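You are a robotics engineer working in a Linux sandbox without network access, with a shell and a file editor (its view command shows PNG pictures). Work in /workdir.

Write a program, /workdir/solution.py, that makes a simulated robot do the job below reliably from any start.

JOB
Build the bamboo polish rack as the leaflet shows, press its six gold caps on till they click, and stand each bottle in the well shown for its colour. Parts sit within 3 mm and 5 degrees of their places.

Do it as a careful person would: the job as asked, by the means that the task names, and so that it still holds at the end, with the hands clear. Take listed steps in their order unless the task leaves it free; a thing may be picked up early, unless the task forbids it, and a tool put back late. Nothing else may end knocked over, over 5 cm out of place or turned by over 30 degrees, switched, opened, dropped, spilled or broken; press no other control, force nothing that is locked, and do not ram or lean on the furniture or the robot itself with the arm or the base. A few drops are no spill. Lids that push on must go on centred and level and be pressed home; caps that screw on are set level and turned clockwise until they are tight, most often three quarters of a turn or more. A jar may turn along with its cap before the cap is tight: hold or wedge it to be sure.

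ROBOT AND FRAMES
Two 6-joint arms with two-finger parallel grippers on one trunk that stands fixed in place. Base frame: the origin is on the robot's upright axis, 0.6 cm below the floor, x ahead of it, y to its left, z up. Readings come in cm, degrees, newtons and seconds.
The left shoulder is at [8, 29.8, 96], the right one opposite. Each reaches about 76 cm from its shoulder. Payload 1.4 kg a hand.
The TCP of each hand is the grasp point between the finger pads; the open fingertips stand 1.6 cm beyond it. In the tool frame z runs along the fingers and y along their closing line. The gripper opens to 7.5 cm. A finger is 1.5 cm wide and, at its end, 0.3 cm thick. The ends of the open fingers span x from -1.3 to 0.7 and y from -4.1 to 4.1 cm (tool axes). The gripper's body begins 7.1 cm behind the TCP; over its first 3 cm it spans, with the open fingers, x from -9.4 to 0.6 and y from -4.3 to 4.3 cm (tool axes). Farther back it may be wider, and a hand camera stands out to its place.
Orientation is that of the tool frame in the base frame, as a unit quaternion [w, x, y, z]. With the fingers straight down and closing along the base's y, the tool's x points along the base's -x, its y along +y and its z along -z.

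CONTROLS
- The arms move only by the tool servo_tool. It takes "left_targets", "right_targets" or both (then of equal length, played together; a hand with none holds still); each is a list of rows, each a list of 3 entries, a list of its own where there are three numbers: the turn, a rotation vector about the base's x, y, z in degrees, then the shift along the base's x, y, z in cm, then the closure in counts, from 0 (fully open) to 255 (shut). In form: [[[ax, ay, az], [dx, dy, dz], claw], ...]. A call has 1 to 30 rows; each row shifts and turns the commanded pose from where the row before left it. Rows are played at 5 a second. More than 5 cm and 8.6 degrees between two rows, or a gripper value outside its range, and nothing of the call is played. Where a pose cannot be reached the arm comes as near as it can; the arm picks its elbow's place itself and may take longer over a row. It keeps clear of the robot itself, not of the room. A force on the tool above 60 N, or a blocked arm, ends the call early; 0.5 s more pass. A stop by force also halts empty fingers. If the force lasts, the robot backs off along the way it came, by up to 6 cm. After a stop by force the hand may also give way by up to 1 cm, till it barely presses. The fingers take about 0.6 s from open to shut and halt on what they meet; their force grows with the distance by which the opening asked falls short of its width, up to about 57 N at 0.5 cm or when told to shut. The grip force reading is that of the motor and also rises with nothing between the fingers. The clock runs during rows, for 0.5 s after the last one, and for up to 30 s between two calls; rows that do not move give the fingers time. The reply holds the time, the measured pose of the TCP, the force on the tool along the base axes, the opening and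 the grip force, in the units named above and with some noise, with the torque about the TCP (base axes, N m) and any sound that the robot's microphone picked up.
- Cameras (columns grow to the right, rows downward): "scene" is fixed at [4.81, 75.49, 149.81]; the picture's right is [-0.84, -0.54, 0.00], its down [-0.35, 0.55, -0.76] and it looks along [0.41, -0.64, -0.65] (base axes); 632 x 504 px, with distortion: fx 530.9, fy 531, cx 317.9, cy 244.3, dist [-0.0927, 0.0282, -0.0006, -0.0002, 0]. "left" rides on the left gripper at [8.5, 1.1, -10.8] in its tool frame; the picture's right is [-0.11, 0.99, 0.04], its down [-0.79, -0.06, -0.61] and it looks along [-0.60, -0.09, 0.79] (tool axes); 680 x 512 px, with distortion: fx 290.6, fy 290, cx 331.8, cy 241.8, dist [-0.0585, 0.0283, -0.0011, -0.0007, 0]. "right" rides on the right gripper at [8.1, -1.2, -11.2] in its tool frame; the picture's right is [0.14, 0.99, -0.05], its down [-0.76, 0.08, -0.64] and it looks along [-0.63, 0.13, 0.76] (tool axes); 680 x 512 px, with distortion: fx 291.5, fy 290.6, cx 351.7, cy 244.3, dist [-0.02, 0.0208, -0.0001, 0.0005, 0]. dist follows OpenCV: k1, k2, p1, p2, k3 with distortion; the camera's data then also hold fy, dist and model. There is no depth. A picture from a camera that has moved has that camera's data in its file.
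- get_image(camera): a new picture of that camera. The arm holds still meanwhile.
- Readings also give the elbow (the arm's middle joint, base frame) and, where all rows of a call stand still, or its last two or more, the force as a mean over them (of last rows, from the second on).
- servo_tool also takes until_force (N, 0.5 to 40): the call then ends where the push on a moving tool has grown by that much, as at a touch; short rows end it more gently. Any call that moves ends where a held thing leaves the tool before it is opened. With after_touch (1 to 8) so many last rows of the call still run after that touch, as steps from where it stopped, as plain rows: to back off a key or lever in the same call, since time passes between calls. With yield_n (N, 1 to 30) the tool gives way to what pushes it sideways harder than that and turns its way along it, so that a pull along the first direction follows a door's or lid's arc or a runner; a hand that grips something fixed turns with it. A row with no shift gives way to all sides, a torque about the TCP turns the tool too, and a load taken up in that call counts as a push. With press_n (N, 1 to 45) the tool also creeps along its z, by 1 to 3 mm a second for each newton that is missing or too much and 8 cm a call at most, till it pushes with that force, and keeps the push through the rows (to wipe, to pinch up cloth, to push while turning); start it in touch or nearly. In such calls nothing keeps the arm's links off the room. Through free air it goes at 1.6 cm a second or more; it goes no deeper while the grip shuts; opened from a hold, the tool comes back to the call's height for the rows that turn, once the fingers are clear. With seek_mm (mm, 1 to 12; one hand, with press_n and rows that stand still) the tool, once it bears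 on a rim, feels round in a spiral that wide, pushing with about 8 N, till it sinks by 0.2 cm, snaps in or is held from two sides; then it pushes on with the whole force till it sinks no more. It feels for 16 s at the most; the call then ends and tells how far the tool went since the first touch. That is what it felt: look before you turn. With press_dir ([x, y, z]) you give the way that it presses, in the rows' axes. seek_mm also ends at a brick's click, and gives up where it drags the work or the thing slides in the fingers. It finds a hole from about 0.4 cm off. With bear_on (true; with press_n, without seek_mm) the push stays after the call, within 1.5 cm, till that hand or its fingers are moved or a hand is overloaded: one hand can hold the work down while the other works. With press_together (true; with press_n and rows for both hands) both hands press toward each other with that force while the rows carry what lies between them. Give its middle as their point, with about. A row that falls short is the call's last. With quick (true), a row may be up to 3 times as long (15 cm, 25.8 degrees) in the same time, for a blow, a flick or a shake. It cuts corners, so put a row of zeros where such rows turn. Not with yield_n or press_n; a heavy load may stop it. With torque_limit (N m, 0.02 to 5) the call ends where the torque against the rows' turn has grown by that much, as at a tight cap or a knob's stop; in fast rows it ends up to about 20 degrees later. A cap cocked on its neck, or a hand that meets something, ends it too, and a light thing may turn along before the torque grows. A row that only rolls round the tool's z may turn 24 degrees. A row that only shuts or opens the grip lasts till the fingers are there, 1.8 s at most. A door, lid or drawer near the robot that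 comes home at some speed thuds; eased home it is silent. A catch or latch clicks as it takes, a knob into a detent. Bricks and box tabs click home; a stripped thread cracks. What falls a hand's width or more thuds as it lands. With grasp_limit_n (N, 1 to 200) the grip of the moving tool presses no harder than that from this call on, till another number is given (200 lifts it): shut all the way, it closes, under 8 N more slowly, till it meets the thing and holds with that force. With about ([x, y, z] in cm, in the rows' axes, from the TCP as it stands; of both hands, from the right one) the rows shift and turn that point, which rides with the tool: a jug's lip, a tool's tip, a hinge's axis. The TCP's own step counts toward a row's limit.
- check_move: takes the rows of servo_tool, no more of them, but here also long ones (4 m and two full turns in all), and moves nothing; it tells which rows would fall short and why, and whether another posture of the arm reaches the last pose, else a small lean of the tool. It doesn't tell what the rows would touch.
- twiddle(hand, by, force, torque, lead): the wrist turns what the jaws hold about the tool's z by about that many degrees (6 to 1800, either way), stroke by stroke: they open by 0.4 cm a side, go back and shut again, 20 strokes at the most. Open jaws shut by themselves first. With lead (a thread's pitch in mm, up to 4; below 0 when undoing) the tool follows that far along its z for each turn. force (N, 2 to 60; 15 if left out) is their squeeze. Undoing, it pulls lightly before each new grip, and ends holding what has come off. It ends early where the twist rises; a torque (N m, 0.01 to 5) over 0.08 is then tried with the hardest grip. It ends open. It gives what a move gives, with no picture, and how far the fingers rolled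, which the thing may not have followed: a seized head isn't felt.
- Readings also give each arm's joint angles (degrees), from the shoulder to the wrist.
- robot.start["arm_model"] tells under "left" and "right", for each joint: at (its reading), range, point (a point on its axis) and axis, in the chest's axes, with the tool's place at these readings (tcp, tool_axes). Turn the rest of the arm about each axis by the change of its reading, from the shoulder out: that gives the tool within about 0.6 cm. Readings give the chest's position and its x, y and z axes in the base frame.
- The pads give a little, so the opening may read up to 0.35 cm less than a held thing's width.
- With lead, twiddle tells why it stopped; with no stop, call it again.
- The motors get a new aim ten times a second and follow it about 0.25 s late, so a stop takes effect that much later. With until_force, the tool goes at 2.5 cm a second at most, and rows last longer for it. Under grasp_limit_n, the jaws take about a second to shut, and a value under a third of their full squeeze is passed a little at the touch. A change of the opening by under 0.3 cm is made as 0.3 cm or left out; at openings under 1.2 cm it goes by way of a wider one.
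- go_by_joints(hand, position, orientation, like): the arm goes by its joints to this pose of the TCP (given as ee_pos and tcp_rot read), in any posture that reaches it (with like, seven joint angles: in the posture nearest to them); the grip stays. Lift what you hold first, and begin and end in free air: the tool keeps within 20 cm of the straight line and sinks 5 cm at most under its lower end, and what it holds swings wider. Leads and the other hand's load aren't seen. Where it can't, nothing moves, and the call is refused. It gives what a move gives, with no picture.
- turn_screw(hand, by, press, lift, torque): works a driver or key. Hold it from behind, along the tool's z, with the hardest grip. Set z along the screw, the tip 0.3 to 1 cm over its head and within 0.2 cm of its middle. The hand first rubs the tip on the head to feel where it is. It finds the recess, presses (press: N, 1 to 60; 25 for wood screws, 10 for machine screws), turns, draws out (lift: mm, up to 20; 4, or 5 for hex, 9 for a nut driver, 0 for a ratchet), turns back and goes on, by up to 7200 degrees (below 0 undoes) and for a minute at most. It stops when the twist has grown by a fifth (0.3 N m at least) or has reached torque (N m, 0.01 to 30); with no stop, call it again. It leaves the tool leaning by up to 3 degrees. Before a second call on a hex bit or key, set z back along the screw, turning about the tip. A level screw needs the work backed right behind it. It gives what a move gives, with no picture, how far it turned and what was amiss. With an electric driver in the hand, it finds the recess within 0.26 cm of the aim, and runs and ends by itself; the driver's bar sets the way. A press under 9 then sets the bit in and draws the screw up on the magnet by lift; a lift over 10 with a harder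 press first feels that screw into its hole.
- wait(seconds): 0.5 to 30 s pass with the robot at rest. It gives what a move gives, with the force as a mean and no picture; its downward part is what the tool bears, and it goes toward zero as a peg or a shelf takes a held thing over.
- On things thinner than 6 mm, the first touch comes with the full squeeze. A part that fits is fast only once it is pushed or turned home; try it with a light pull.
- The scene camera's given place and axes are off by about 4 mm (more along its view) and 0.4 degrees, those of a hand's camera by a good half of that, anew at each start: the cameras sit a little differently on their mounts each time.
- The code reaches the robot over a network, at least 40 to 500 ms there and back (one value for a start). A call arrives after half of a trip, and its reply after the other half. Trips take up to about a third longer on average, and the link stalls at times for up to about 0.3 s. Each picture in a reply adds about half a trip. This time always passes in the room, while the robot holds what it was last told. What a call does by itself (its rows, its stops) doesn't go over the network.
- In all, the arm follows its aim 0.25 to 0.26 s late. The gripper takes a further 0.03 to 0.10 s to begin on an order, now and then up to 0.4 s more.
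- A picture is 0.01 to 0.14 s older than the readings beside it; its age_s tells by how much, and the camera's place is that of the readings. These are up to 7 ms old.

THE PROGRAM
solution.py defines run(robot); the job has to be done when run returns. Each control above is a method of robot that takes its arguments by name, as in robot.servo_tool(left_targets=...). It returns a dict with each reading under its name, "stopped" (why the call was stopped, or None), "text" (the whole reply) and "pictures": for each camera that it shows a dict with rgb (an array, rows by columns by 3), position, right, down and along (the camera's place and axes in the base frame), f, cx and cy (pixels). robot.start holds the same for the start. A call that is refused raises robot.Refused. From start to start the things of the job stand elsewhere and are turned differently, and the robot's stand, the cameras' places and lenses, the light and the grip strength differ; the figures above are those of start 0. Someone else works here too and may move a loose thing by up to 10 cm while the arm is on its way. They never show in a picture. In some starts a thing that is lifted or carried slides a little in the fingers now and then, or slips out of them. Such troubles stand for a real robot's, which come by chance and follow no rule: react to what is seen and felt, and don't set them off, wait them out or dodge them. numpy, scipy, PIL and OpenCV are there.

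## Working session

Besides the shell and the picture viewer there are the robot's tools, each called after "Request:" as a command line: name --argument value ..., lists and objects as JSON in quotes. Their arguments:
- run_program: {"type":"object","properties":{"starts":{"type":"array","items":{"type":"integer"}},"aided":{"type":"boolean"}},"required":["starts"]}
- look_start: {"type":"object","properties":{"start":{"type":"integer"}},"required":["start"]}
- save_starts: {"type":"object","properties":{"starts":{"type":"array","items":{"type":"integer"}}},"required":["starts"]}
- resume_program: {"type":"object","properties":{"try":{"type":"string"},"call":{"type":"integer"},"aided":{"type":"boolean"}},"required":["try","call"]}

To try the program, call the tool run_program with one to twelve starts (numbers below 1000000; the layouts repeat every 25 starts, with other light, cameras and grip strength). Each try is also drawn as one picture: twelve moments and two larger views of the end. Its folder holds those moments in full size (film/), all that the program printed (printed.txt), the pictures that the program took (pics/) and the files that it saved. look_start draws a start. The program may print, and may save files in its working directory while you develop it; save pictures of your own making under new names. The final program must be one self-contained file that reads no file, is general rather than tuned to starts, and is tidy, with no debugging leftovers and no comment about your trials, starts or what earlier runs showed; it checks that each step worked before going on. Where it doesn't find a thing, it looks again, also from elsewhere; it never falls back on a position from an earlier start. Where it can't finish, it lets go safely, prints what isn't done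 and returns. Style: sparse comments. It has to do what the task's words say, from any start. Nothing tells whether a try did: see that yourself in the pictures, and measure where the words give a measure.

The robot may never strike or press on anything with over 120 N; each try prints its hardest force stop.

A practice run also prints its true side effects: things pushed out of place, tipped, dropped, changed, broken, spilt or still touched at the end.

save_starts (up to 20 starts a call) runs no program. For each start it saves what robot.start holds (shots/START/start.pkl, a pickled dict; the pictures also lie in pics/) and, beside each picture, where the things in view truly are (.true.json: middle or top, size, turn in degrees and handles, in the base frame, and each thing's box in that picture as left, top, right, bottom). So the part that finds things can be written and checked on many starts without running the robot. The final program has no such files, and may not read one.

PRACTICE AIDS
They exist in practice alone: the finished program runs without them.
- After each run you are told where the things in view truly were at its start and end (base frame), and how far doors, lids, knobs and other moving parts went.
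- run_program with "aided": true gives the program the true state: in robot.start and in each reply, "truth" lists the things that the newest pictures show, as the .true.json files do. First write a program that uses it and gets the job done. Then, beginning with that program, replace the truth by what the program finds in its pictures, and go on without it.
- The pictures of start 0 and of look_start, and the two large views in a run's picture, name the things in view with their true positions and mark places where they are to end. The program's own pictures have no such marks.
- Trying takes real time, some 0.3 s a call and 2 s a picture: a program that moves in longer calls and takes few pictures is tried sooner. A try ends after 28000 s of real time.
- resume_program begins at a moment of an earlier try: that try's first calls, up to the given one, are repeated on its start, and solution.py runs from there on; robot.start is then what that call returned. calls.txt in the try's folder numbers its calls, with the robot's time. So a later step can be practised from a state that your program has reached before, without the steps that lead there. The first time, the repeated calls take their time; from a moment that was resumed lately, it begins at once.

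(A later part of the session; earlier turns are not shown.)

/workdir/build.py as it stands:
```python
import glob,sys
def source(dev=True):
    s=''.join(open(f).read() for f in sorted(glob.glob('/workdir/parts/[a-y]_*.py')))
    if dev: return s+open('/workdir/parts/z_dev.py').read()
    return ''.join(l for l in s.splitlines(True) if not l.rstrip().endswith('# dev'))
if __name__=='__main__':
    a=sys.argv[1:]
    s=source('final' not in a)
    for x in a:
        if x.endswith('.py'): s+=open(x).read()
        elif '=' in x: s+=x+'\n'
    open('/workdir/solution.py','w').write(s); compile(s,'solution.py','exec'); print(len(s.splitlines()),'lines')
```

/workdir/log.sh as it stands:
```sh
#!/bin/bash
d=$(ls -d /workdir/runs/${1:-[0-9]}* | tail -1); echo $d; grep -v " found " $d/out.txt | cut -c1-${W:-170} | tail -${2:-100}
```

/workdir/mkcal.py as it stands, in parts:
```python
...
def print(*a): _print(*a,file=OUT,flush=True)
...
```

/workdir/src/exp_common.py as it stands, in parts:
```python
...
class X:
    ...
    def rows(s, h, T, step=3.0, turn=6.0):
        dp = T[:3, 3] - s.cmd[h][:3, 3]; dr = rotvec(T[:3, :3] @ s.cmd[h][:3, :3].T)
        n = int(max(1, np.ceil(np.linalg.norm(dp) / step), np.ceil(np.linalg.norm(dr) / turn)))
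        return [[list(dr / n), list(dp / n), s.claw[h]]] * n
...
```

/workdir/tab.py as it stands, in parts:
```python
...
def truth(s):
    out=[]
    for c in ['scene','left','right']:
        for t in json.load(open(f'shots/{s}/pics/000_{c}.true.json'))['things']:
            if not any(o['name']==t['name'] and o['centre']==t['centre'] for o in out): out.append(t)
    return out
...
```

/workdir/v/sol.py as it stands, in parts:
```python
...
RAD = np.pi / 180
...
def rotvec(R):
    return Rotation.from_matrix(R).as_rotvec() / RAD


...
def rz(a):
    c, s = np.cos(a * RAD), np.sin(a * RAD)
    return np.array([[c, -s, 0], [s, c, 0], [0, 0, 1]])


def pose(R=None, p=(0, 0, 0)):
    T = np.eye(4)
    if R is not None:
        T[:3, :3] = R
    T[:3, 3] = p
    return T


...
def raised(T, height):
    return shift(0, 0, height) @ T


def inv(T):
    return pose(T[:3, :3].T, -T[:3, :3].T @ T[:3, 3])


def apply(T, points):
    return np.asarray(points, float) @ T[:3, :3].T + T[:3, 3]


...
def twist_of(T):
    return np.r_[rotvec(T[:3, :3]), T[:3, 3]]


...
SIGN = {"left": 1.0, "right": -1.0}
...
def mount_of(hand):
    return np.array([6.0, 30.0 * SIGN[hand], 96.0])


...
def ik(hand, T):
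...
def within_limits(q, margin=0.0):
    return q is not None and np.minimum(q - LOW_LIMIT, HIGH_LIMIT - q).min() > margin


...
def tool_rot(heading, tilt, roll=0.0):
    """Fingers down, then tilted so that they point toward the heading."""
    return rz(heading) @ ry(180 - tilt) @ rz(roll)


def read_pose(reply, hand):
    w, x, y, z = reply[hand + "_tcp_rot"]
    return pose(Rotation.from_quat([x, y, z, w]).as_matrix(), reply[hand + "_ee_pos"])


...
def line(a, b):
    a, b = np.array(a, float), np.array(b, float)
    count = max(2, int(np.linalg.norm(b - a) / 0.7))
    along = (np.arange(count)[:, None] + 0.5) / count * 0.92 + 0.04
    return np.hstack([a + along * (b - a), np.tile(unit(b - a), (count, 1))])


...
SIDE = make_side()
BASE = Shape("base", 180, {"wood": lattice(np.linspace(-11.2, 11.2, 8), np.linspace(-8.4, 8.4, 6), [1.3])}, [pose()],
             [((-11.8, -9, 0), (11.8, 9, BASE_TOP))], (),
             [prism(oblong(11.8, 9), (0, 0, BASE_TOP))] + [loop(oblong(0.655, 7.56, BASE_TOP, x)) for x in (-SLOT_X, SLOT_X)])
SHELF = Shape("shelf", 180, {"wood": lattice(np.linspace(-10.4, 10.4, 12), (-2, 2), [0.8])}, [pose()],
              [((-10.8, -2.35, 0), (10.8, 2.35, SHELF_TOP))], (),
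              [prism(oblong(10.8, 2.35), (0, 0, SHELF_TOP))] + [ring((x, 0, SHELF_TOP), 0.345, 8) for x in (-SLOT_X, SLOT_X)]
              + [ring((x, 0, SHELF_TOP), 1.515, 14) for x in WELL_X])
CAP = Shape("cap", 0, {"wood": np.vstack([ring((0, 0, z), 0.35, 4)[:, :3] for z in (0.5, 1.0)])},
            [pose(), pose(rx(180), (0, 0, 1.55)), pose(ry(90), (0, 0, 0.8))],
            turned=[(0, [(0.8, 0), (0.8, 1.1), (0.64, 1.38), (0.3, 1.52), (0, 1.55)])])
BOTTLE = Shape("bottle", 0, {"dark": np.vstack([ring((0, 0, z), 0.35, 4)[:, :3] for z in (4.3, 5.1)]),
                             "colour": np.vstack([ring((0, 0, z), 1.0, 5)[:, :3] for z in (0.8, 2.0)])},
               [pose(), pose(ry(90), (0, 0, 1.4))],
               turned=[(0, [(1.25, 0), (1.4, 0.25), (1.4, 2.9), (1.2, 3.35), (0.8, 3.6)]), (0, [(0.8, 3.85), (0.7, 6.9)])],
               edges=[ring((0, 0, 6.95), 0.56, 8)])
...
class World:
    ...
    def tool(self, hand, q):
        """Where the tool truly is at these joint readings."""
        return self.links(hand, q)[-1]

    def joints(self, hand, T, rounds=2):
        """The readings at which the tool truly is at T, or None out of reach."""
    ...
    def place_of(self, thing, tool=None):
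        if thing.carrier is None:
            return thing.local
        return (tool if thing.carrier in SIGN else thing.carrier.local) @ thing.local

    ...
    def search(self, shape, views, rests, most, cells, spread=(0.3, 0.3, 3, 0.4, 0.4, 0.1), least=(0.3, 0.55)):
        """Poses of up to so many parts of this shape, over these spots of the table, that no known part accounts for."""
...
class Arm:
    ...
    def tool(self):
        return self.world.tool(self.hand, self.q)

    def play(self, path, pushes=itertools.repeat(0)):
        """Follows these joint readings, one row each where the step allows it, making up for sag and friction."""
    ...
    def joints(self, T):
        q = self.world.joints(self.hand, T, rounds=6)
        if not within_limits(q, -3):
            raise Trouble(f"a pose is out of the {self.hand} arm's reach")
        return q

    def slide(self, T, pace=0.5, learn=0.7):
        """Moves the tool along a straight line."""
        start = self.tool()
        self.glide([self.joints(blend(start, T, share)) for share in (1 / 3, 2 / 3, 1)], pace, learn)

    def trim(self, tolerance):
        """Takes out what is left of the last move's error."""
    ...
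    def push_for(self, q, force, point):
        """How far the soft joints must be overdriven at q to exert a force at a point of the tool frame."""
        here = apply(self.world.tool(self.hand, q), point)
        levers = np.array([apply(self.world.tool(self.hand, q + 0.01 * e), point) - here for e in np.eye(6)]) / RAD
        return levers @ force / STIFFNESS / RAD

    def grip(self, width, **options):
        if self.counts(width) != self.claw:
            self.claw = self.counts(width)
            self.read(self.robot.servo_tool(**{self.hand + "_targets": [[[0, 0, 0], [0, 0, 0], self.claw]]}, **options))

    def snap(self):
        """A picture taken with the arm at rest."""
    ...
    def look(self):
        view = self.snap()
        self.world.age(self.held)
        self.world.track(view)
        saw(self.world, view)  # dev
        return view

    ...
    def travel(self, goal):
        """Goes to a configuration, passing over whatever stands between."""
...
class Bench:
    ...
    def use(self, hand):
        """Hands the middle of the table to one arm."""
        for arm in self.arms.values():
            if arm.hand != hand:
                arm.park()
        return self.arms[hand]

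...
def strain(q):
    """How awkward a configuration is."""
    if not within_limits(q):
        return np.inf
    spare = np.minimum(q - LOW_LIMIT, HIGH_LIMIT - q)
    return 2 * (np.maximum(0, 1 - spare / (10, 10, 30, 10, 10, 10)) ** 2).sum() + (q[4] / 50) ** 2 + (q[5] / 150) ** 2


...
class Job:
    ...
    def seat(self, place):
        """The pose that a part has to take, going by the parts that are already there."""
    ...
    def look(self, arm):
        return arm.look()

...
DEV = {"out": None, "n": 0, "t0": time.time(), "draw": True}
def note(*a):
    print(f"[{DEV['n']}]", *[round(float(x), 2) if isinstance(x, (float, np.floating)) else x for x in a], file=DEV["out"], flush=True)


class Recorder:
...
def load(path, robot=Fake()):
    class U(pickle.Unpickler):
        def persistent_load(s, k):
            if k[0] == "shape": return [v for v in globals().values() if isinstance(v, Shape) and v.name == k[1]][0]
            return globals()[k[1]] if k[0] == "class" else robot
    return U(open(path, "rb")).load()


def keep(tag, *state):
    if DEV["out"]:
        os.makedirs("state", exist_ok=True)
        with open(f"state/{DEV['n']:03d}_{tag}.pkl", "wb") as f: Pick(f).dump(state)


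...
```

Request:
resume_program --try "027_start10" --call 404 --aided true

```text
start 10: the program ran to its end; ended at 702 s after 59 calls; force stops 0; side effects: none; picture: runs/034_start10/film.png
truly, at the start (base frame, cm): rack base middle [39.8, -3.5, 75.0], turned -100.0 degrees; stepped side middle [44.3, 24.0, 79.4], turned 169.0 degrees; stepped side middle [49.1, 23.1, 79.4], turned 169.0 degrees; bamboo shelf middle [24.2, -31.9, 74.8], turned -90.0 degrees; gel polish bottle middle [29.6, 34.2, 77.5], turned -10.0 degrees; gel polish bottle middle [21.5, 30.4, 77.5], turned 23.0 degrees; gel polish bottle middle [29.3, 39.3, 77.5], turned -132.0 degrees; bamboo shelf middle [31.3, -31.5, 74.8], turned -86.0 degrees; gel polish bottle middle [43.3, 38.1, 77.5], turned -38.0 degrees; gel polish bottle middle [36.5, 39.9, 77.5], turned -50.0 degrees; gel polish bottle middle [24.9, 11.6, 77.5], turned 15.0 degrees; bamboo shelf middle [39.1, -32.5, 74.8], turned -78.0 degrees; gel polish bottle middle [21.3, 19.5, 77.5], turned 19.0 degrees; gel polish bottle middle [24.0, 24.6, 77.5], turned 85.0 degrees; gel polish bottle middle [32.2, 15.4, 77.5], turned -63.0 degrees; locking cap middle [51.5, -21.4, 74.9], turned 32.0 degrees
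truly, at the end (base frame, cm): rack base middle [39.9, -3.5, 75.0], turned -100.0 degrees; stepped side middle [38.3, -12.3, 79.6], turned -100.0 degrees; stepped side middle [41.5, 5.2, 79.6], turned -100.0 degrees; bamboo shelf middle [35.3, -2.7, 78.1], turned 80.0 degrees; gel polish bottle middle [21.5, 30.4, 77.5], turned 23.0 degrees; gel polish bottle middle [29.3, 39.3, 77.5], turned -132.0 degrees; bamboo shelf middle [39.9, -3.5, 80.6], turned 80.0 degrees; gel polish bottle middle [43.3, 38.1, 77.5], turned -38.0 degrees; gel polish bottle middle [24.9, 11.6, 77.5], turned 15.0 degrees; bamboo shelf middle [44.6, -4.3, 83.0], turned 80.0 degrees; gel polish bottle middle [21.3, 19.5, 77.5], turned 19.0 degrees; gel polish bottle middle [24.0, 24.6, 77.5], turned 85.0 degrees; gel polish bottle middle [32.2, 15.4, 77.5], turned -63.0 degrees; locking cap middle [43.0, -13.1, 84.4], turned 52.0 degrees; locking cap middle [41.5, 5.2, 81.9], turned 95.0 degrees; locking cap middle [67.7, -34.0, 74.9], turned 5.0 degrees
```

```bash
cd /workdir && W=220 ./log.sh 034 300 | grep -v -e trim -e resnap -e " fit " | sed 's/np.float64//g; s/asked.*//' | cut -c1-120
```

```text
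/workdir/runs/034_start10
[414] 1 [1.6, 1.4, 2.0] [ 0.01 -0.03  0.03]
[415] 8 [-3.7, -3.8, 8.7] [-0.17  0.02 -0.21]
[416] 15 [1.0, 1.8, 16.8] [-0.17 -0.02 -0.45]
[417] 22 [-1.3, -1.6, 22.6] [-0.38  0.07 -0.67]
[418] TEXT ['heard: snap']
[418] 26 [0.8, 0.4, 24.2] [-0.43 -0.1  -1.01]
[423]   retrack False ['cap'] 0.84 0.89
[428] 1.39
[429]   at [-0.47  0.27  0.21] [-0.08 -0.03 -0.2 ] F [0.3, 0.0, 6.7] 
[430]   at [-0.45  0.39  0.2 ] [-0.14 -0.06 -0.33] F [-1.1, -0.4, 12.3] 
[431]   at [-0.6   0.39  0.31] [-0.2   0.03 -0.51] F [1.6, 0.1, 19.6] 
[432]   at [-0.68  0.73  0.3 ] [-0.34 -0.   -0.73] F [0.3, -0.4, 23.1] 
[433]   at [-0.87  1.1   0.17] [-0.53 -0.14 -1.  ] F [0.8, 0.8, 27.3] 
[434]   at [-0.84  1.22  0.16] [-0.58 -0.24 -1.37] F [0.0, 0.5, 30.3] 
[435]   at [-1.08  1.35  0.26] [-0.7  -0.25 -1.6 ] F [-0.4, -0.7, 32.6] 
[436] TEXT ['heard: snap']
[436]   at [-0.93  1.56  0.03] [-0.66 -0.2  -1.82] F [1.7, 1.2, 35.5] 
[437]   at [ 0.01  0.11 -0.  ] [-0.05  0.   -0.46] F [-1.7, -0.2, 0.2] 
[441]   retrack False ['cap'] 0.85 0.85
[449] 1.38
[450]   at [ 0.06  0.22 -0.01] [-0.02  0.08 -0.15] F [0.2, -0.7, 9.7] 
[451]   at [-0.07  0.13 -0.13] [-0.11 -0.02 -0.25] F [-4.6, 2.6, 15.1] 
[452]   at [0.07 0.33 0.1 ] [-0.05  0.16 -0.38] F [-2.6, 0.1, 23.0] 
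[453]   at [ 0.56  0.91 -0.01] [-0.37  0.19 -0.86] F [1.7, 0.0, 29.0] 
[454]   at [ 0.79  1.33 -0.12] [-0.35  0.33 -1.1 ] F [-0.8, -0.1, 31.5] 
[455]   at [1.04 1.5  0.03] [-0.5   0.33 -1.47] F [-3.6, 2.8, 36.5] 
[456]   at [0.85 1.67 0.11] [-0.42  0.48 -1.51] F [-4.2, 2.3, 39.0] 
[457]   at [1.   1.87 0.23] [-0.45  0.57 -1.58] F [-5.2, 4.3, 43.3] 
[458]   at [1.14 1.95 0.12] [-0.55  0.44 -1.6 ] F [1.4, 0.0, 47.8] 
[459]   at [1.25 1.92 0.13] [-0.55  0.51 -1.66] F [4.9, -2.5, 54.6] 
[460]   at [-0.17  0.27 -0.03] [-0.06 -0.07 -0.32] F [4.8, -3.2, 1.7] 
```

```bash
cd /workdir
cat > x_cal.py <<'E'
def run(robot):
    robot = Recorder(robot, 404); job, = load('/workdir/runs/027_start10/state/404_step.pkl', robot); w = job.world; s = w.scale
    for place, hand, off in (((CAP, 0, -1), 'right', (.4, 0, 0)), ((CAP, 1, 1), 'right', (0, .25, 0)), ((CAP, 2, -1), 'left', (0, 0, 0))):
        arm = job.bench.use(hand); cap = job.built[place]; clicks = arm.clicks
        point = np.array([0.05, 0, 1.6]) + off
        def target():
            top = apply(w.place_of(cap), (0, 0, 1.55 * s)); o = top - mount_of(hand)
            Ts = [pose(R, top - R @ point) for R in (tool_rot(np.arctan2(o[1], o[0]) / RAD, 0, roll) for roll in range(-90, 91, 15))]
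            return top, min(Ts, key=lambda T: strain(w.joints(hand, raised(T, 3))))
        arm.grip(4); arm.travel(arm.joints(raised(target()[1], 2))); arm.look()
        arm.grip(0); top, T = target()
        arm.slide(raised(T, .4)); arm.trim(0.08)
        q0 = q = arm.joints(T); arm.slide(T); note(q)
        for F in (1, 8, 15, 22, 26, 30, 34, 38, 42, 46, 50):
            arm.play([q] * 2, [arm.push_for(q0, np.array([0, 0, -F * 1.12]), point)] * 2)
            err = ik(hand, arm.command) - arm.q
            note(F, arm.reply[hand + '_force'], apply(arm.tool(), point) - top, err, [(t['tilt']) for t in arm.reply['truth'] if t['name'] in ('stepped side', 'rack base')])
            if arm.clicks > clicks or np.abs(err).max() > 14 or arm.reply[hand + '_force'][2] > 50: break
        arm.snap()
        arm.play([q] * 8, [arm.push_for(q, np.array([0, 0, -f]), point) for f in np.linspace(F, 0, 8)])
        arm.slide(raised(T, 3), learn=0)
    keep('step', job)
E
python3 build.py x_cal.py
```

```text
1867 lines
```

Request:
resume_program --try "027_start10" --call 404 --aided true

```text
start 10: the program ran to its end; ended at 701 s after 56 calls; force stops 0; side effects: none; picture: runs/035_start10/film.png
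truly, at the start (base frame, cm): rack base middle [39.8, -3.5, 75.0], turned -100.0 degrees; stepped side middle [44.3, 24.0, 79.4], turned 169.0 degrees; stepped side middle [49.1, 23.1, 79.4], turned 169.0 degrees; bamboo shelf middle [24.2, -31.9, 74.8], turned -90.0 degrees; gel polish bottle middle [29.6, 34.2, 77.5], turned -10.0 degrees; gel polish bottle middle [21.5, 30.4, 77.5], turned 23.0 degrees; gel polish bottle middle [29.3, 39.3, 77.5], turned -132.0 degrees; bamboo shelf middle [31.3, -31.5, 74.8], turned -86.0 degrees; gel polish bottle middle [43.3, 38.1, 77.5], turned -38.0 degrees; gel polish bottle middle [36.5, 39.9, 77.5], turned -50.0 degrees; gel polish bottle middle [24.9, 11.6, 77.5], turned 15.0 degrees; bamboo shelf middle [39.1, -32.5, 74.8], turned -78.0 degrees; gel polish bottle middle [21.3, 19.5, 77.5], turned 19.0 degrees; gel polish bottle middle [24.0, 24.6, 77.5], turned 85.0 degrees; gel polish bottle middle [32.2, 15.4, 77.5], turned -63.0 degrees; locking cap middle [51.5, -21.4, 74.9], turned 32.0 degrees
truly, at the end (base frame, cm): rack base middle [39.9, -3.5, 75.0], turned -100.0 degrees; stepped side middle [38.4, -12.3, 79.6], turned -100.0 degrees; stepped side middle [41.5, 5.2, 79.6], turned -100.0 degrees; bamboo shelf middle [35.2, -2.7, 78.1], turned 80.0 degrees; gel polish bottle middle [21.5, 30.4, 77.5], turned 23.0 degrees; gel polish bottle middle [29.3, 39.3, 77.5], turned -132.0 degrees; bamboo shelf middle [40.0, -3.5, 80.6], turned 80.0 degrees; gel polish bottle middle [43.3, 38.1, 77.5], turned -38.0 degrees; gel polish bottle middle [36.5, 39.9, 77.5], turned -50.0 degrees; gel polish bottle middle [24.9, 11.6, 77.5], turned 15.0 degrees; bamboo shelf middle [44.6, -4.4, 83.0], turned 80.0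 degrees; gel polish bottle middle [21.3, 19.5, 77.5], turned 19.0 degrees; gel polish bottle middle [24.0, 24.6, 77.5], turned 85.0 degrees; gel polish bottle middle [32.2, 15.4, 77.5], turned -63.0 degrees; locking cap middle [43.0, -13.1, 84.4], turned 52.0 degrees; locking cap middle [41.5, 5.2, 81.9], turned 95.0 degrees
```

```bash
cd /workdir && W=220 ./log.sh 035 300 | grep -v -e trim -e resnap -e " fit " | sed 's/np.float64//g; s/asked.*//' | cut -c1-140
```

```text
/workdir/runs/035_start10
[411] [ 56.13  54.99  58.44  59.95  -2.33 -53.17]
[412] 1 [-0.8, -1.7, 0.8] [ 0.02  0.01 -0.01] [ 0.36  0.46 -0.17  0.22 -0.19  0.55] [0, 0, 0]
[413] 8 [-2.2, -2.1, 7.1] [-0.05  0.19 -0.23] [ 0.33  2.48  1.4  -1.01 -1.57  0.61] [0, 1, 0]
[414] 15 [0.7, 1.3, 15.3] [-0.14  0.24 -0.46] [ 0.34  5.17  1.68 -1.39 -3.08  0.49] [0, 0, 0]
[415] 22 [-2.0, -4.3, 21.1] [-0.18  0.29 -0.69] [ 0.35  7.27  3.04 -2.6  -4.7   0.45] [0, 0, 0]
[416] TEXT ['heard: snap']
[416] 26 [-1.4, -0.5, 26.1] [-0.3   0.36 -0.97] [ 0.27  8.59  3.27 -2.8  -5.45  0.65] [0, 1, 1]
[425] [29.16 31.84 94.17 48.12 -2.01  0.85]
[426] 1 [0.3, -0.1, 3.0] [ 0.09  0.02 -0.01] [ 0.23  0.59 -0.22  0.52  0.11  0.35] [0, 0, 0]
[427] 8 [-1.6, -0.9, 8.3] [ 0.07  0.02 -0.16] [ 0.16  1.96  1.15 -1.7   0.11  0.27] [0, 0, 0]
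[428] 15 [-0.1, 1.2, 13.9] [ 0.1  -0.02 -0.32] [ 0.21  3.63  2.09 -3.44  0.15  0.3 ] [0, 1, 0]
[429] 22 [-2.3, -0.6, 21.1] [ 0.11 -0.03 -0.5 ] [ 0.19  5.27  3.02 -5.15  0.18  0.36] [0, 1, 0]
[430] 26 [-0.9, 0.0, 25.2] [ 0.13 -0.11 -0.65] [ 0.15  6.15  3.49 -6.09 -0.07  0.44] [0, 1, 0]
[431] 30 [-1.4, -0.1, 28.4] [ 0.06 -0.18 -0.78] [ 0.3   6.99  4.07 -7.29  0.22  0.46] [0, 1, 0]
[432] 34 [-0.3, -0.3, 31.4] [-0.12 -0.25 -1.16] [ 0.25  7.72  4.17 -7.96  0.28  0.52] [0, 1, 0]
[433] 38 [0.8, -0.4, 35.1] [-0.14 -0.23 -1.34] [ 0.23  8.64  4.53 -8.73  0.36  0.37] [0, 1, 0]
[434] 42 [0.1, 1.6, 40.3] [-0.11 -0.2  -1.45] [ 0.22  9.61  5.01 -9.57  0.41  0.34] [0, 0, 0]
[435] 46 [-1.9, -0.4, 42.0] [-0.12 -0.28 -1.52] [  0.36  10.69   5.38 -10.48   0.63   0.68] [0, 0, 0]
[436] 50 [-1.0, -1.3, 47.7] [-0.11 -0.24 -1.63] [  0.22  11.65   5.89 -11.38   0.44   0.42] [0, 0, 0]
[449] [-35.96  54.27  51.3   77.6    2.88  86.04]
[450] 1 [1.5, -1.0, 3.3] [0.05 0.03 0.19] [-0.04  1.33 -0.27  0.01  0.61  0.17] [0, 0, 0]
[451] 8 [4.9, -3.4, 10.4] [-0.03 -0.    0.08] [-0.03  4.57 -0.27  0.92  2.45  0.1 ] [0, 0, 0]
[452] 15 [-0.8, 0.2, 16.7] [-0.12 -0.09 -0.04] [ 0.04  6.59  1.94  0.05  4.27 -0.08] [0, 0, 0]
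[453] 22 [0.4, 0.0, 24.5] [-0.26 -0.01 -0.33] [ 0.04  8.9   3.25 -0.23  6.23  0.03] [0, 0, 0]
[454] 26 [-1.3, 1.8, 28.0] [-0.37  0.04 -0.83] [ 0.03  9.67  4.22 -0.45  7.29  0.07] [0, 0, 0]
[455] 30 [-1.5, 1.1, 32.6] [-0.37 -0.   -0.94] [-0.07 11.    5.14 -0.55  8.07 -0.04] [0, 0, 0]
[456] 34 [1.1, 0.5, 35.9] [-0.41 -0.06 -1.  ] [-0.02 12.66  5.5  -0.26  9.15 -0.03] [0, 0, 0]
[457] TEXT ['heard: snap']
[457] 38 [0.7, -0.1, 41.9] [-0.51  0.11 -1.08] [-0.11 14.16  6.05 -0.49 10.33 -0.06] [0, 0, 0]
```

```bash
cd /workdir && cat > x_cal.py <<'E'
def run(robot):
    robot = Recorder(robot, 404); job, = load('/workdir/runs/027_start10/state/404_step.pkl', robot); w = job.world; s = w.scale
    for place, hand, tests in (((CAP, 0, -1), 'right', [((0, .42, 0), 0), ((0, .3, 0), 0), ((0, .15, 0), 0)]), ((CAP, 1, 1), 'right', [((0, .25, 0), 0), ((0, .12, 0), 0), ((0, 0, 0), 0)]), ((CAP, 2, -1), 'left', [((0, 0, 0), 6), ((.25, 0, 0), 6), ((0, 0, 0), 3)])):
      arm = job.bench.use(hand); cap = job.built[place]; clicks = arm.clicks
      for off, tilt in tests:
        point = np.array([0.05, 0, 1.6]) + off
        def target():
            top = apply(w.place_of(cap), (0, 0, 1.55 * s)); o = top - mount_of(hand)
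            Ts = [pose(R, top - R @ point) for R in (tool_rot(np.arctan2(o[1], o[0]) / RAD, tilt, roll) for roll in (range(-90, 91, 15) if not tilt else [0]))]
            return top, min(Ts, key=lambda T: strain(w.joints(hand, raised(T, 3))))
        arm.grip(4); arm.travel(arm.joints(raised(target()[1], 2))); arm.look()
        arm.grip(0.5); top, T = target()
        arm.slide(raised(T, .4)); arm.trim(0.08)
        q0 = q = arm.joints(T); arm.slide(T); note(place[1:], off, tilt, arm.width, twist_of(inv(job.seat(place)) @ w.place_of(cap))[3:])
        for F in (1, 10, 20, 26, 30, 34, 38, 42, 46, 50):
            arm.play([q] * 2, [arm.push_for(q0, np.array([0, 0, -F * 1.12]), point)] * 2)
            err = ik(hand, arm.command) - arm.q
            if F == 1: note('touch', apply(arm.tool(), point) - top)
            if arm.clicks > clicks or np.abs(err).max() > 14 or arm.reply[hand + '_force'][2] > 48: break
        note(F, arm.reply[hand + '_force'], apply(arm.tool(), point) - top, arm.width, [(t['tilt']) for t in arm.reply['truth'] if t['name'] in ('stepped side', 'rack base')])
        arm.snap()
        arm.play([q] * 8, [arm.push_for(q, np.array([0, 0, -f]), point) for f in np.linspace(F, 0, 8)])
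        arm.slide(raised(T, 3), learn=0)
        if arm.clicks > clicks: break
    keep('step', job)
E
python3 build.py x_cal.py
```

```text
1870 lines
```

Request:
resume_program --try "027_start10" --call 404 --aided true

```text
start 10: the program crashed; ended at 690 s after 52 calls; force stops 0; side effects: rack cap is still touched; picture: runs/036_start10/film.png
truly, at the start (base frame, cm): rack base middle [39.8, -3.5, 75.0], turned -100.0 degrees; stepped side middle [44.3, 24.0, 79.4], turned 169.0 degrees; stepped side middle [49.1, 23.1, 79.4], turned 169.0 degrees; bamboo shelf middle [24.2, -31.9, 74.8], turned -90.0 degrees; gel polish bottle middle [29.6, 34.2, 77.5], turned -10.0 degrees; gel polish bottle middle [21.5, 30.4, 77.5], turned 23.0 degrees; gel polish bottle middle [29.3, 39.3, 77.5], turned -132.0 degrees; bamboo shelf middle [31.3, -31.5, 74.8], turned -86.0 degrees; gel polish bottle middle [43.3, 38.1, 77.5], turned -38.0 degrees; gel polish bottle middle [36.5, 39.9, 77.5], turned -50.0 degrees; gel polish bottle middle [24.9, 11.6, 77.5], turned 15.0 degrees; bamboo shelf middle [39.1, -32.5, 74.8], turned -78.0 degrees; gel polish bottle middle [21.3, 19.5, 77.5], turned 19.0 degrees; gel polish bottle middle [24.0, 24.6, 77.5], turned 85.0 degrees; gel polish bottle middle [32.2, 15.4, 77.5], turned -63.0 degrees; locking cap middle [51.5, -21.4, 74.9], turned 32.0 degrees
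truly, at the end (base frame, cm): rack base middle [39.9, -3.5, 75.0], turned -100.0 degrees; stepped side middle [38.3, -12.3, 79.6], turned -100.0 degrees; stepped side middle [41.5, 5.2, 79.6], turned -100.0 degrees; bamboo shelf middle [35.2, -2.7, 78.1], turned 80.0 degrees; gel polish bottle middle [21.5, 30.4, 77.5], turned 23.0 degrees; gel polish bottle middle [29.3, 39.3, 77.5], turned -132.0 degrees; bamboo shelf middle [39.9, -3.5, 80.6], turned 80.0 degrees; gel polish bottle middle [43.3, 38.1, 77.5], turned -38.0 degrees; gel polish bottle middle [36.5, 39.9, 77.5], turned -50.0 degrees; gel polish bottle middle [24.9, 11.6, 77.5], turned 15.0 degrees; bamboo shelf middle [44.6, -4.3, 83.0], turned 80.0 degrees; gel polish bottle middle [21.3, 19.5, 77.5], turned 19.0 degrees; gel polish bottle middle [24.0, 24.6, 77.5], turned 85.0 degrees; gel polish bottle middle [32.2, 15.4, 77.5], turned -63.0 degrees; locking cap middle [43.0, -13.2, 84.4], turned 52.0 degrees; locking cap middle [41.5, 5.2, 81.9], turned 95.0 degrees
Traceback (most recent call last):
  File "solution.py", line 1868, in run
    arm.slide(raised(T, 3), learn=0)
    ~~~~~~~~~^^^^^^^^^^^^^^^^^^^^^^^
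  File "solution.py", line 1081, in slide
    self.glide([self.joints(blend(start, T, share)) for share in (1 / 3, 2 / 3, 1)], pace, learn)
                ~~~~~~~~~~~^^^^^^^^^^^^^^^^^^^^^^^^
  File "solution.py", line 1075, in joints
    raise Trouble(f"a pose is out of the {self.hand} arm's reach")
<run_path>.Trouble: a pose is out of the left arm's reach
```

```bash
cd /workdir && W=220 ./log.sh 036 300 | grep -v -e trim -e resnap -e " fit " | sed 's/np.float64//g; s/asked.*//' | cut -c1-140
```

```text
/workdir/runs/036_start10
[410] (0, -1) (0, 0.42, 0) 0 0.49 [-0.02  0.07  0.06]
[411] touch [0.01 0.05 0.05]
[414] TEXT ['heard: snap']
[414] 26 [0.7, -0.2, 27.4] [-0.21 -0.12 -0.88] 0.51 [0, 0, 0]
[422]   retrack False ['side'] 0.85 0.87
[428] (1, 1) (0, 0.25, 0) 0 0.42 [-0.01 -0.08  0.21]
[429] touch [0.08 0.06 0.02]
[435] TEXT ['heard: snap']
[435] 38 [-1.7, -2.1, 34.4] [-0.18 -0.01 -1.35] 0.41 [0, 0, 0]
[442]   retrack True ['base', 'shelf', 'shelf', 'shelf', 'cap', 'cap', 'cap'] 0.23 0.92
[447] (2, -1) (0, 0, 0) 6 0.52 [-0.01  0.1   0.03]
[448] touch [ 0.   -0.03  0.13]
[454] 38 [-2.7, 1.4, 40.1] [-0.35  0.53 -1.11] 0.52 [0, 1, 1]
```

```bash
cd /workdir
cat t20.py tab.py t14.py; ls runs/01[0-3]*/state; python3 - <<'E'
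from lib import *
ims=[]
for k in range(25):
    tr=truth(k); z=3; im=np.full((70*z,120*z,3),230,np.uint8)
    P=lambda p:((np.array([60,80])-np.array(p)[...,[1,0]])*z).astype(np.int32)
    for h in SIGN: cv2.circle(im,tuple(P(mount_of(h)).tolist()),47*z,(200,160,160))
    for t in tr:
        sh={'rack base':BASE,'stepped side':SIDE,'bamboo shelf':SHELF,'locking cap':CAP,'gel polish bottle':BOTTLE}[t['name']]
        T=pose(rz(t['yaw']),t['centre'])
        cv2.fillConvexPoly(im,cv2.convexHull(P(apply(T,sh.skin*.96))),{'base':(60,150,220),'side':(20,70,140),'shelf':(80,190,240),'cap':(0,155,155),'bottle':(200,0,200)}[sh.name])
    cv2.putText(im,str(k),(5,20),0,.7,(0,0,0)); cv2.line(im,(0,40*z),(360,40*z),(180,180,180)); im[:,-1]=0; im[-1]=0; ims.append(im)
cv2.imwrite('v/m.png',np.vstack([np.hstack(ims[k:k+5]) for k in range(0,25,5)]))
E
```

```text
from lib import *
def fake(s):
    b,o=load(glob.glob('runs/013_start5/state/*survey.pkl')[0]); w=b.world; T=truth(s)
    g=lambda n:[t for t in T if t['name']==n]
    t=g('rack base')[0]; w.x[1]=sc=t['size'][0]/23.6; w.x[0]=t['foot_top_z'][0]-.15
    old=b.base.local.copy()
    b.base.local=pose(rz(t['yaw']),(*t['centre'][:2],0))
    for sh,n in ((SIDE,'stepped side'),(SHELF,'bamboo shelf'),(BOTTLE,'gel polish bottle'),(CAP,'locking cap')):
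        for k,th in enumerate(w.all(sh)):
            if k<len(g(n)): t=g(n)[k]; th.local=pose(rz(t['yaw']),(*t['centre'][:2],th.local[2,3]))
            else: th.lost=True
    w.furniture=[(WALL,shift(0,min(-43,min(t.local[1,3] for t in w.all(SHELF))-18),0)),(LEAFLET,shift(*(b.base.local-old)[:3,3])@w.furniture[1][1])]
    x=np.arange(*TABLE_AREA[:2])[:,None]+0*np.arange(*TABLE_AREA[2:]); b.room=np.minimum(x-(b.base.local[0,3]-23),b.base.local[0,3]+8-x)
    return b
def show(st):
    h=st.hold; R=h.tool[:3,:3]
    return f"{st.arm.hand[0]} w{h.width:.0f} t{np.arccos(-R[2,2])/RAD:.0f} p{h.point[:2].round(0)} c{st.cost:.1f}"
if __name__=='__main__':
  for s in range(25):
    b=fake(s); w=b.world; p=Planner(b); sc=w.scale; print(s,b.base.local[:2,3],round(yaw_of(b.base.local)),end=' '); t0=time.time()
    jobs=[(th,shift(x*sc,0,SLOT_FLOOR*sc)) for th,x in zip(sorted(w.all(SIDE),key=lambda t:t.local[0,3]),(SLOT_X,-SLOT_X))]
    jobs+=[(th,shift(0,y*sc,(SLOT_FLOOR+z)*sc)) for th,y,z in zip(sorted(w.all(SHELF),key=lambda t:t.local[0,3]),ROW_Y,STEP_TOP)]
    for th,L in jobs:
        try:
            for k in range(3):
                a,c,fin=p.carry(th,b.base.local@L)
                if fin: print(show(c),end=' | '); break
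                th.local=c.T; print('R',show(a),'>',end=' ')
        except Trouble as e: print('XX',str(e)[:16],end=' | ')
        th.carrier,th.local=b.base,L
    print(round(time.time()-t0))
import json,numpy as np,pickle
def truth(s):
    out=[]
    for c in ['scene','left','right']:
        for t in json.load(open(f'shots/{s}/pics/000_{c}.true.json'))['things']:
            if not any(o['name']==t['name'] and o['centre']==t['centre'] for o in out): out.append(t)
    return out
if __name__=='__main__':
  for s in range(25):
    T=truth(s)
    g=lambda n:[t for t in T if t['name']==n]
    b=g('rack base')[0]
    B=np.array([t['centre'] for t in g('gel polish bottle')])
    D=np.linalg.norm(B[:,None]-B[None],axis=2)+100*np.eye(len(B))
    print(s,'base',b['centre'],b['yaw'],b['size'],'| sides',[(t['centre'][:2],t['yaw']) for t in g('stepped side')],g('stepped side')[0]['size'])
    print('   shelf',[(t['centre'][:2],t['yaw']) for t in g('bamboo shelf')],g('bamboo shelf')[0]['size'],'bot',len(B),B.min(0)[:2],B.max(0)[:2],round(D.min(),1),g('gel polish bottle')[0]['size'],'caps',[(t['centre'][:2],t['size'],t['tilt']) for t in g('locking cap')], set(t['name'] for t in T)-{'rack base','stepped side','bamboo shelf','gel polish bottle','locking cap'})
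from lib import *
for s in sys.argv[1:]:
    b,V=load(sorted(glob.glob(f'runs/{s}/state/*_sweep.pkl'))[0]); b.learn_table_colour(V); w=b.world
    L=[]; sol.note=lambda *a:L.append(a)
    b.find_base(V); print(s,b.find_kit(V),[(n,np.array([a[-1] for a in L if a[0]=='found' and a[1]==n])) for n in('side','bottle','cap')])
    B=np.array([t['centre'][:2] for t in truth(int(s.split('start')[1])%25) if 'bottle' in t['name']])
    print(np.array([np.linalg.norm(B-t.local[:2,3],axis=1).min() for t in w.all(BOTTLE)]))
    C=spots_in(TABLE_AREA,.4); [w.locate(v) for v in V]

runs/010_start0/state:
034_sweep.pkl
068_sweep.pkl

runs/010_start5/state:
034_sweep.pkl
068_sweep.pkl

runs/011_start0/state:
034_sweep.pkl
068_sweep.pkl
102_sweep.pkl

runs/011_start5/state:
034_sweep.pkl
068_sweep.pkl
102_sweep.pkl

runs/012_start1/state:
034_sweep.pkl
068_sweep.pkl
102_sweep.pkl

runs/012_start18/state:
034_sweep.pkl
045_survey.pkl

runs/012_start5/state:
034_sweep.pkl
068_sweep.pkl
102_sweep.pkl

runs/013_start0/state:
034_sweep.pkl
051_survey.pkl

runs/013_start1/state:
034_sweep.pkl
057_survey.pkl

runs/013_start18/state:
034_sweep.pkl
051_survey.pkl

runs/013_start5/state:
034_sweep.pkl
045_survey.pkl
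```

View /workdir/v/m.png

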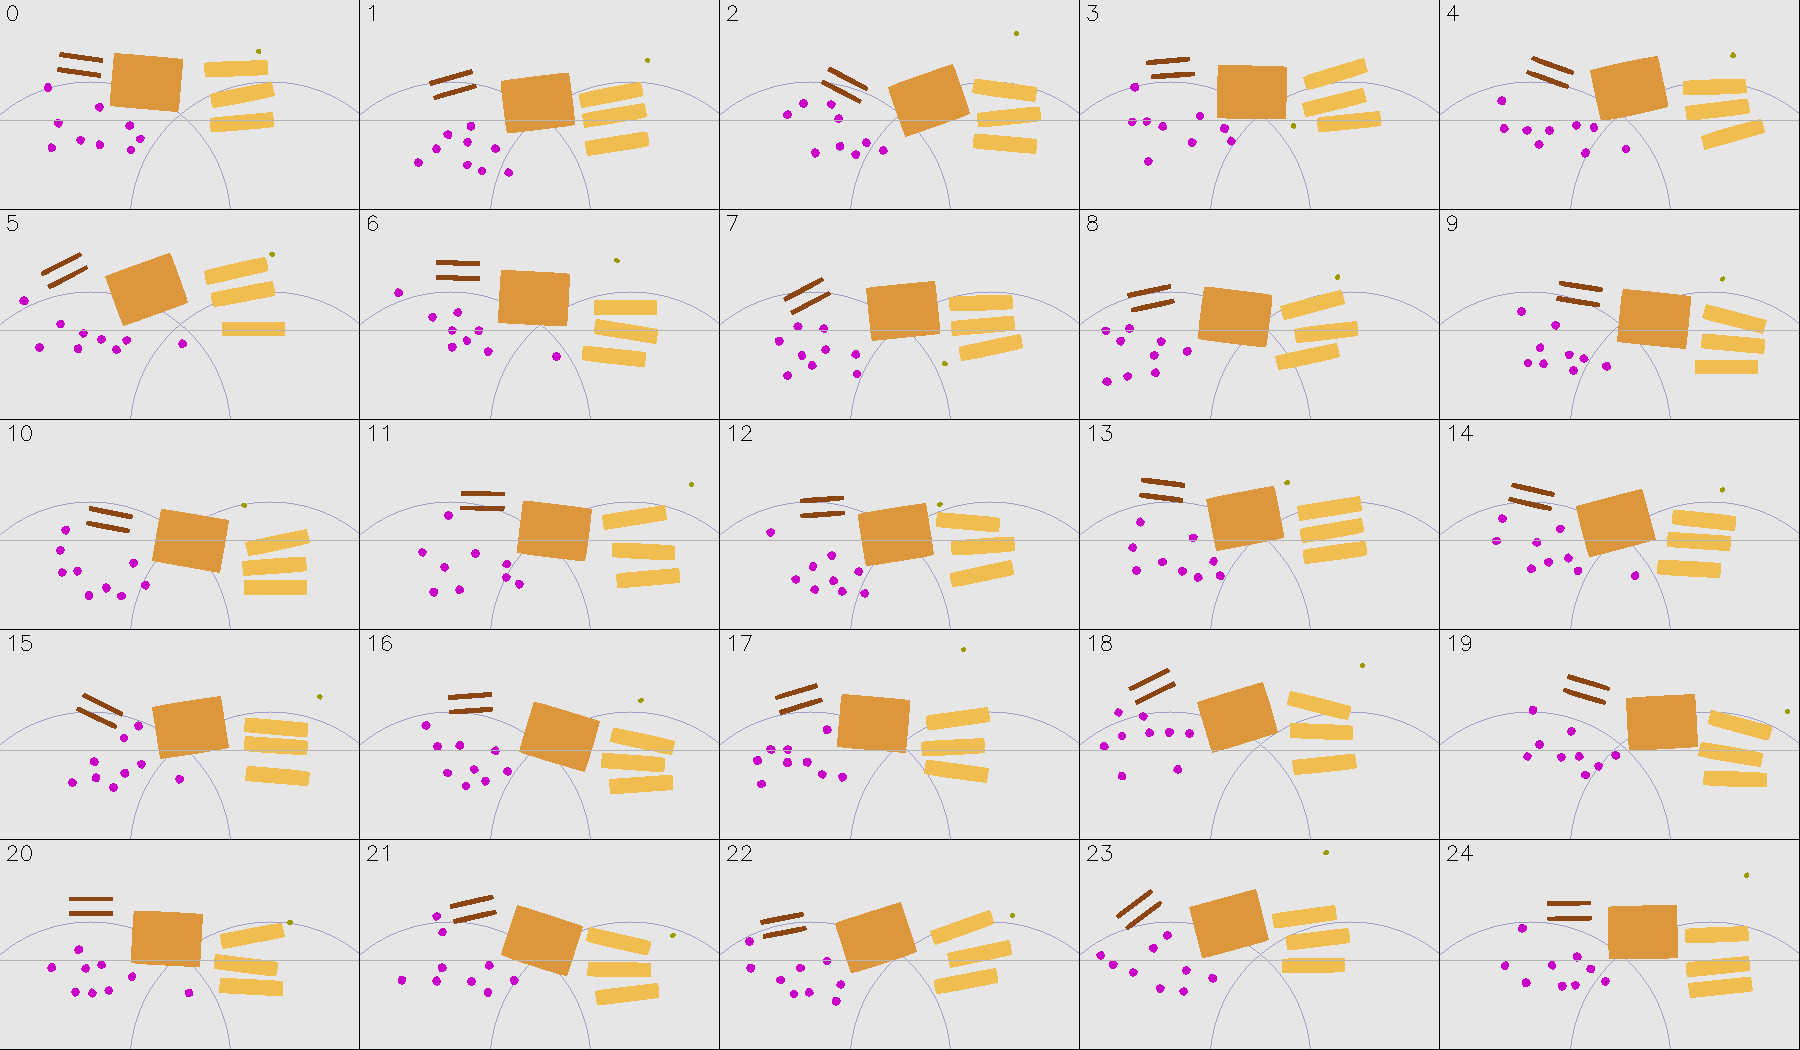

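```bash
cd /workdir && grep -E "^\[3(2[4-9]|3[01])\]" runs/032*/out.txt | cut -c1-100; grep -m2 "out of reach" runs/026*/out.txt | cut -c1-400; cat > x_cal.py <<'E'
def run(robot):
    robot = Recorder(robot); rng = np.random.default_rng(0); out = []
    DEV['out'] = open('text.txt', 'w')
    for k in range(420):
        hand = 'right' if k % 3 else 'left'; inward = -SIGN[hand]
        az = rng.uniform(25, 80) if k % 7 else rng.uniform(-10, 25); R = tool_rot(inward * az + rng.uniform(-70, 70), rng.uniform(-15, 60), rng.uniform(-100, 100)); z = rng.uniform(77, 100)
        Ts = []
        for r in np.arange(52, 9, -1.5):
            p = mount_of(hand) + rz(inward * az) @ (r, 0, 0); p[2] = z; T = pose(R, p)
            if within_limits(ik(hand, T)): Ts.append(T)
            elif Ts: break
        if len(Ts) < 6: continue
        A = read_pose(robot.start, hand); rows = []
        for T in Ts:
            rows.append([rotvec(T[:3, :3] @ A[:3, :3].T).tolist(), (T - A)[:3, 3].tolist(), 0]); A = T
        try: out.append((hand, Ts, robot.check_move(**{hand + '_targets': rows})['text']))
        except robot.Refused as e: print(e)
    pickle.dump(out, open('probe.pkl', 'wb'))
E
python3 build.py x_cal.py
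```

```text
[326]   fit cap16:0.75
[327]   trim [0.06 0.09 0.21]
[328]   trim [-0.02  0.06  0.18]
[329]   trim [0.04 0.03 0.13]
[331]   at [1.24 0.88 0.05] [-0.4   0.58  0.65] F [-2.5, -2.7, 4.0] asked (0, 0, 0) (0, 0, np.float6
[341] TEXT ["right hand out of reach, approached as far as the arm can: row 24 (row 24: the arm would meet the robot's body; short by 0.7 cm and 0.0 degrees)"]
[343] TEXT ["right hand out of reach, approached as far as the arm can: row 2 (row 2: the arm would meet the robot's body; short by 1.5 cm and 0.0 degrees)"]
1863 lines
```

Request:
run_program --starts '[10]' --aided true

```text
start 10: the program ran to its end; ended at 90 s after 387 calls; force stops 0; side effects: none; picture: runs/037_start10/film.png
truly, at the start (base frame, cm): rack base middle [39.8, -3.5, 75.0], turned -100.0 degrees; stepped side middle [44.3, 24.0, 79.4], turned 169.0 degrees; stepped side middle [49.1, 23.1, 79.4], turned 169.0 degrees; bamboo shelf middle [24.2, -31.9, 74.8], turned -90.0 degrees; gel polish bottle middle [29.6, 34.2, 77.5], turned -10.0 degrees; gel polish bottle middle [21.5, 30.4, 77.5], turned 23.0 degrees; gel polish bottle middle [29.3, 39.3, 77.5], turned -132.0 degrees; bamboo shelf middle [31.3, -31.5, 74.8], turned -86.0 degrees; gel polish bottle middle [43.3, 38.1, 77.5], turned -38.0 degrees; gel polish bottle middle [36.5, 39.9, 77.5], turned -50.0 degrees; gel polish bottle middle [24.9, 11.6, 77.5], turned 15.0 degrees; bamboo shelf middle [39.1, -32.5, 74.8], turned -78.0 degrees; gel polish bottle middle [21.3, 19.5, 77.5], turned 19.0 degrees; gel polish bottle middle [24.0, 24.6, 77.5], turned 85.0 degrees; gel polish bottle middle [32.2, 15.4, 77.5], turned -63.0 degrees; locking cap middle [51.5, -21.4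, 74.9], turned 32.0 degrees
truly, at the end (base frame, cm): rack base middle [39.8, -3.5, 75.0], turned -100.0 degrees; stepped side middle [44.3, 24.0, 79.4], turned 169.0 degrees; stepped side middle [49.1, 23.1, 79.4], turned 169.0 degrees; bamboo shelf middle [24.2, -31.9, 74.8], turned -90.0 degrees; gel polish bottle middle [29.6, 34.2, 77.5], turned -10.0 degrees; gel polish bottle middle [21.5, 30.4, 77.5], turned 23.0 degrees; gel polish bottle middle [29.3, 39.3, 77.5], turned -132.0 degrees; bamboo shelf middle [31.3, -31.5, 74.8], turned -86.0 degrees; gel polish bottle middle [43.3, 38.1, 77.5], turned -38.0 degrees; gel polish bottle middle [36.5, 39.9, 77.5], turned -50.0 degrees; gel polish bottle middle [24.9, 11.6, 77.5], turned 15.0 degrees; bamboo shelf middle [39.1, -32.5, 74.8], turned -78.0 degrees; gel polish bottle middle [21.3, 19.5, 77.5], turned 19.0 degrees; gel polish bottle middle [24.0, 24.6, 77.5], turned 85.0 degrees; gel polish bottle middle [32.2, 15.4, 77.5], turned -63.0 degrees; locking cap middle [51.5, -21.4, 74.9], turned 32.0 degrees
```

```bash
cd /workdir && python3 - <<'E'
import pickle,glob,re,collections
D=pickle.load(open(glob.glob('runs/037*/probe.pkl')[0],'rb')); print(len(D))
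for h,T,t in D[:3]: print(h,len(T),t[:500],'\n')
c=collections.Counter()
for h,T,t in D:
    m=re.search(r'\(row (\d+): ([^;)]*)',t); c[m and m[2]]+=1
print(c)
E
```

```text
387
left 16 left hand would fall short: row 16 (row 16: the arm would meet the robot's body; short by 1.0 cm and 0.0 degrees; no clear posture reaches the last pose from here) 

right 21 every row is in reach 

right 17 right hand would fall short: row 1, 2, 3, 4, 5, 6, 7, 15, 16, 17 (row 1: the arm would meet the other arm; short by 13.4 cm and 45.0 degrees; no clear posture reaches the last pose from here; it does with the tool turned by [-10.0, -1.0, -11.0] degrees about the base axes) 

Counter({'the arm would meet the other arm': 140, "the arm would meet the robot's body": 127, None: 119, 'joint 4 at its end (1 is at the shoulder': 1})
```

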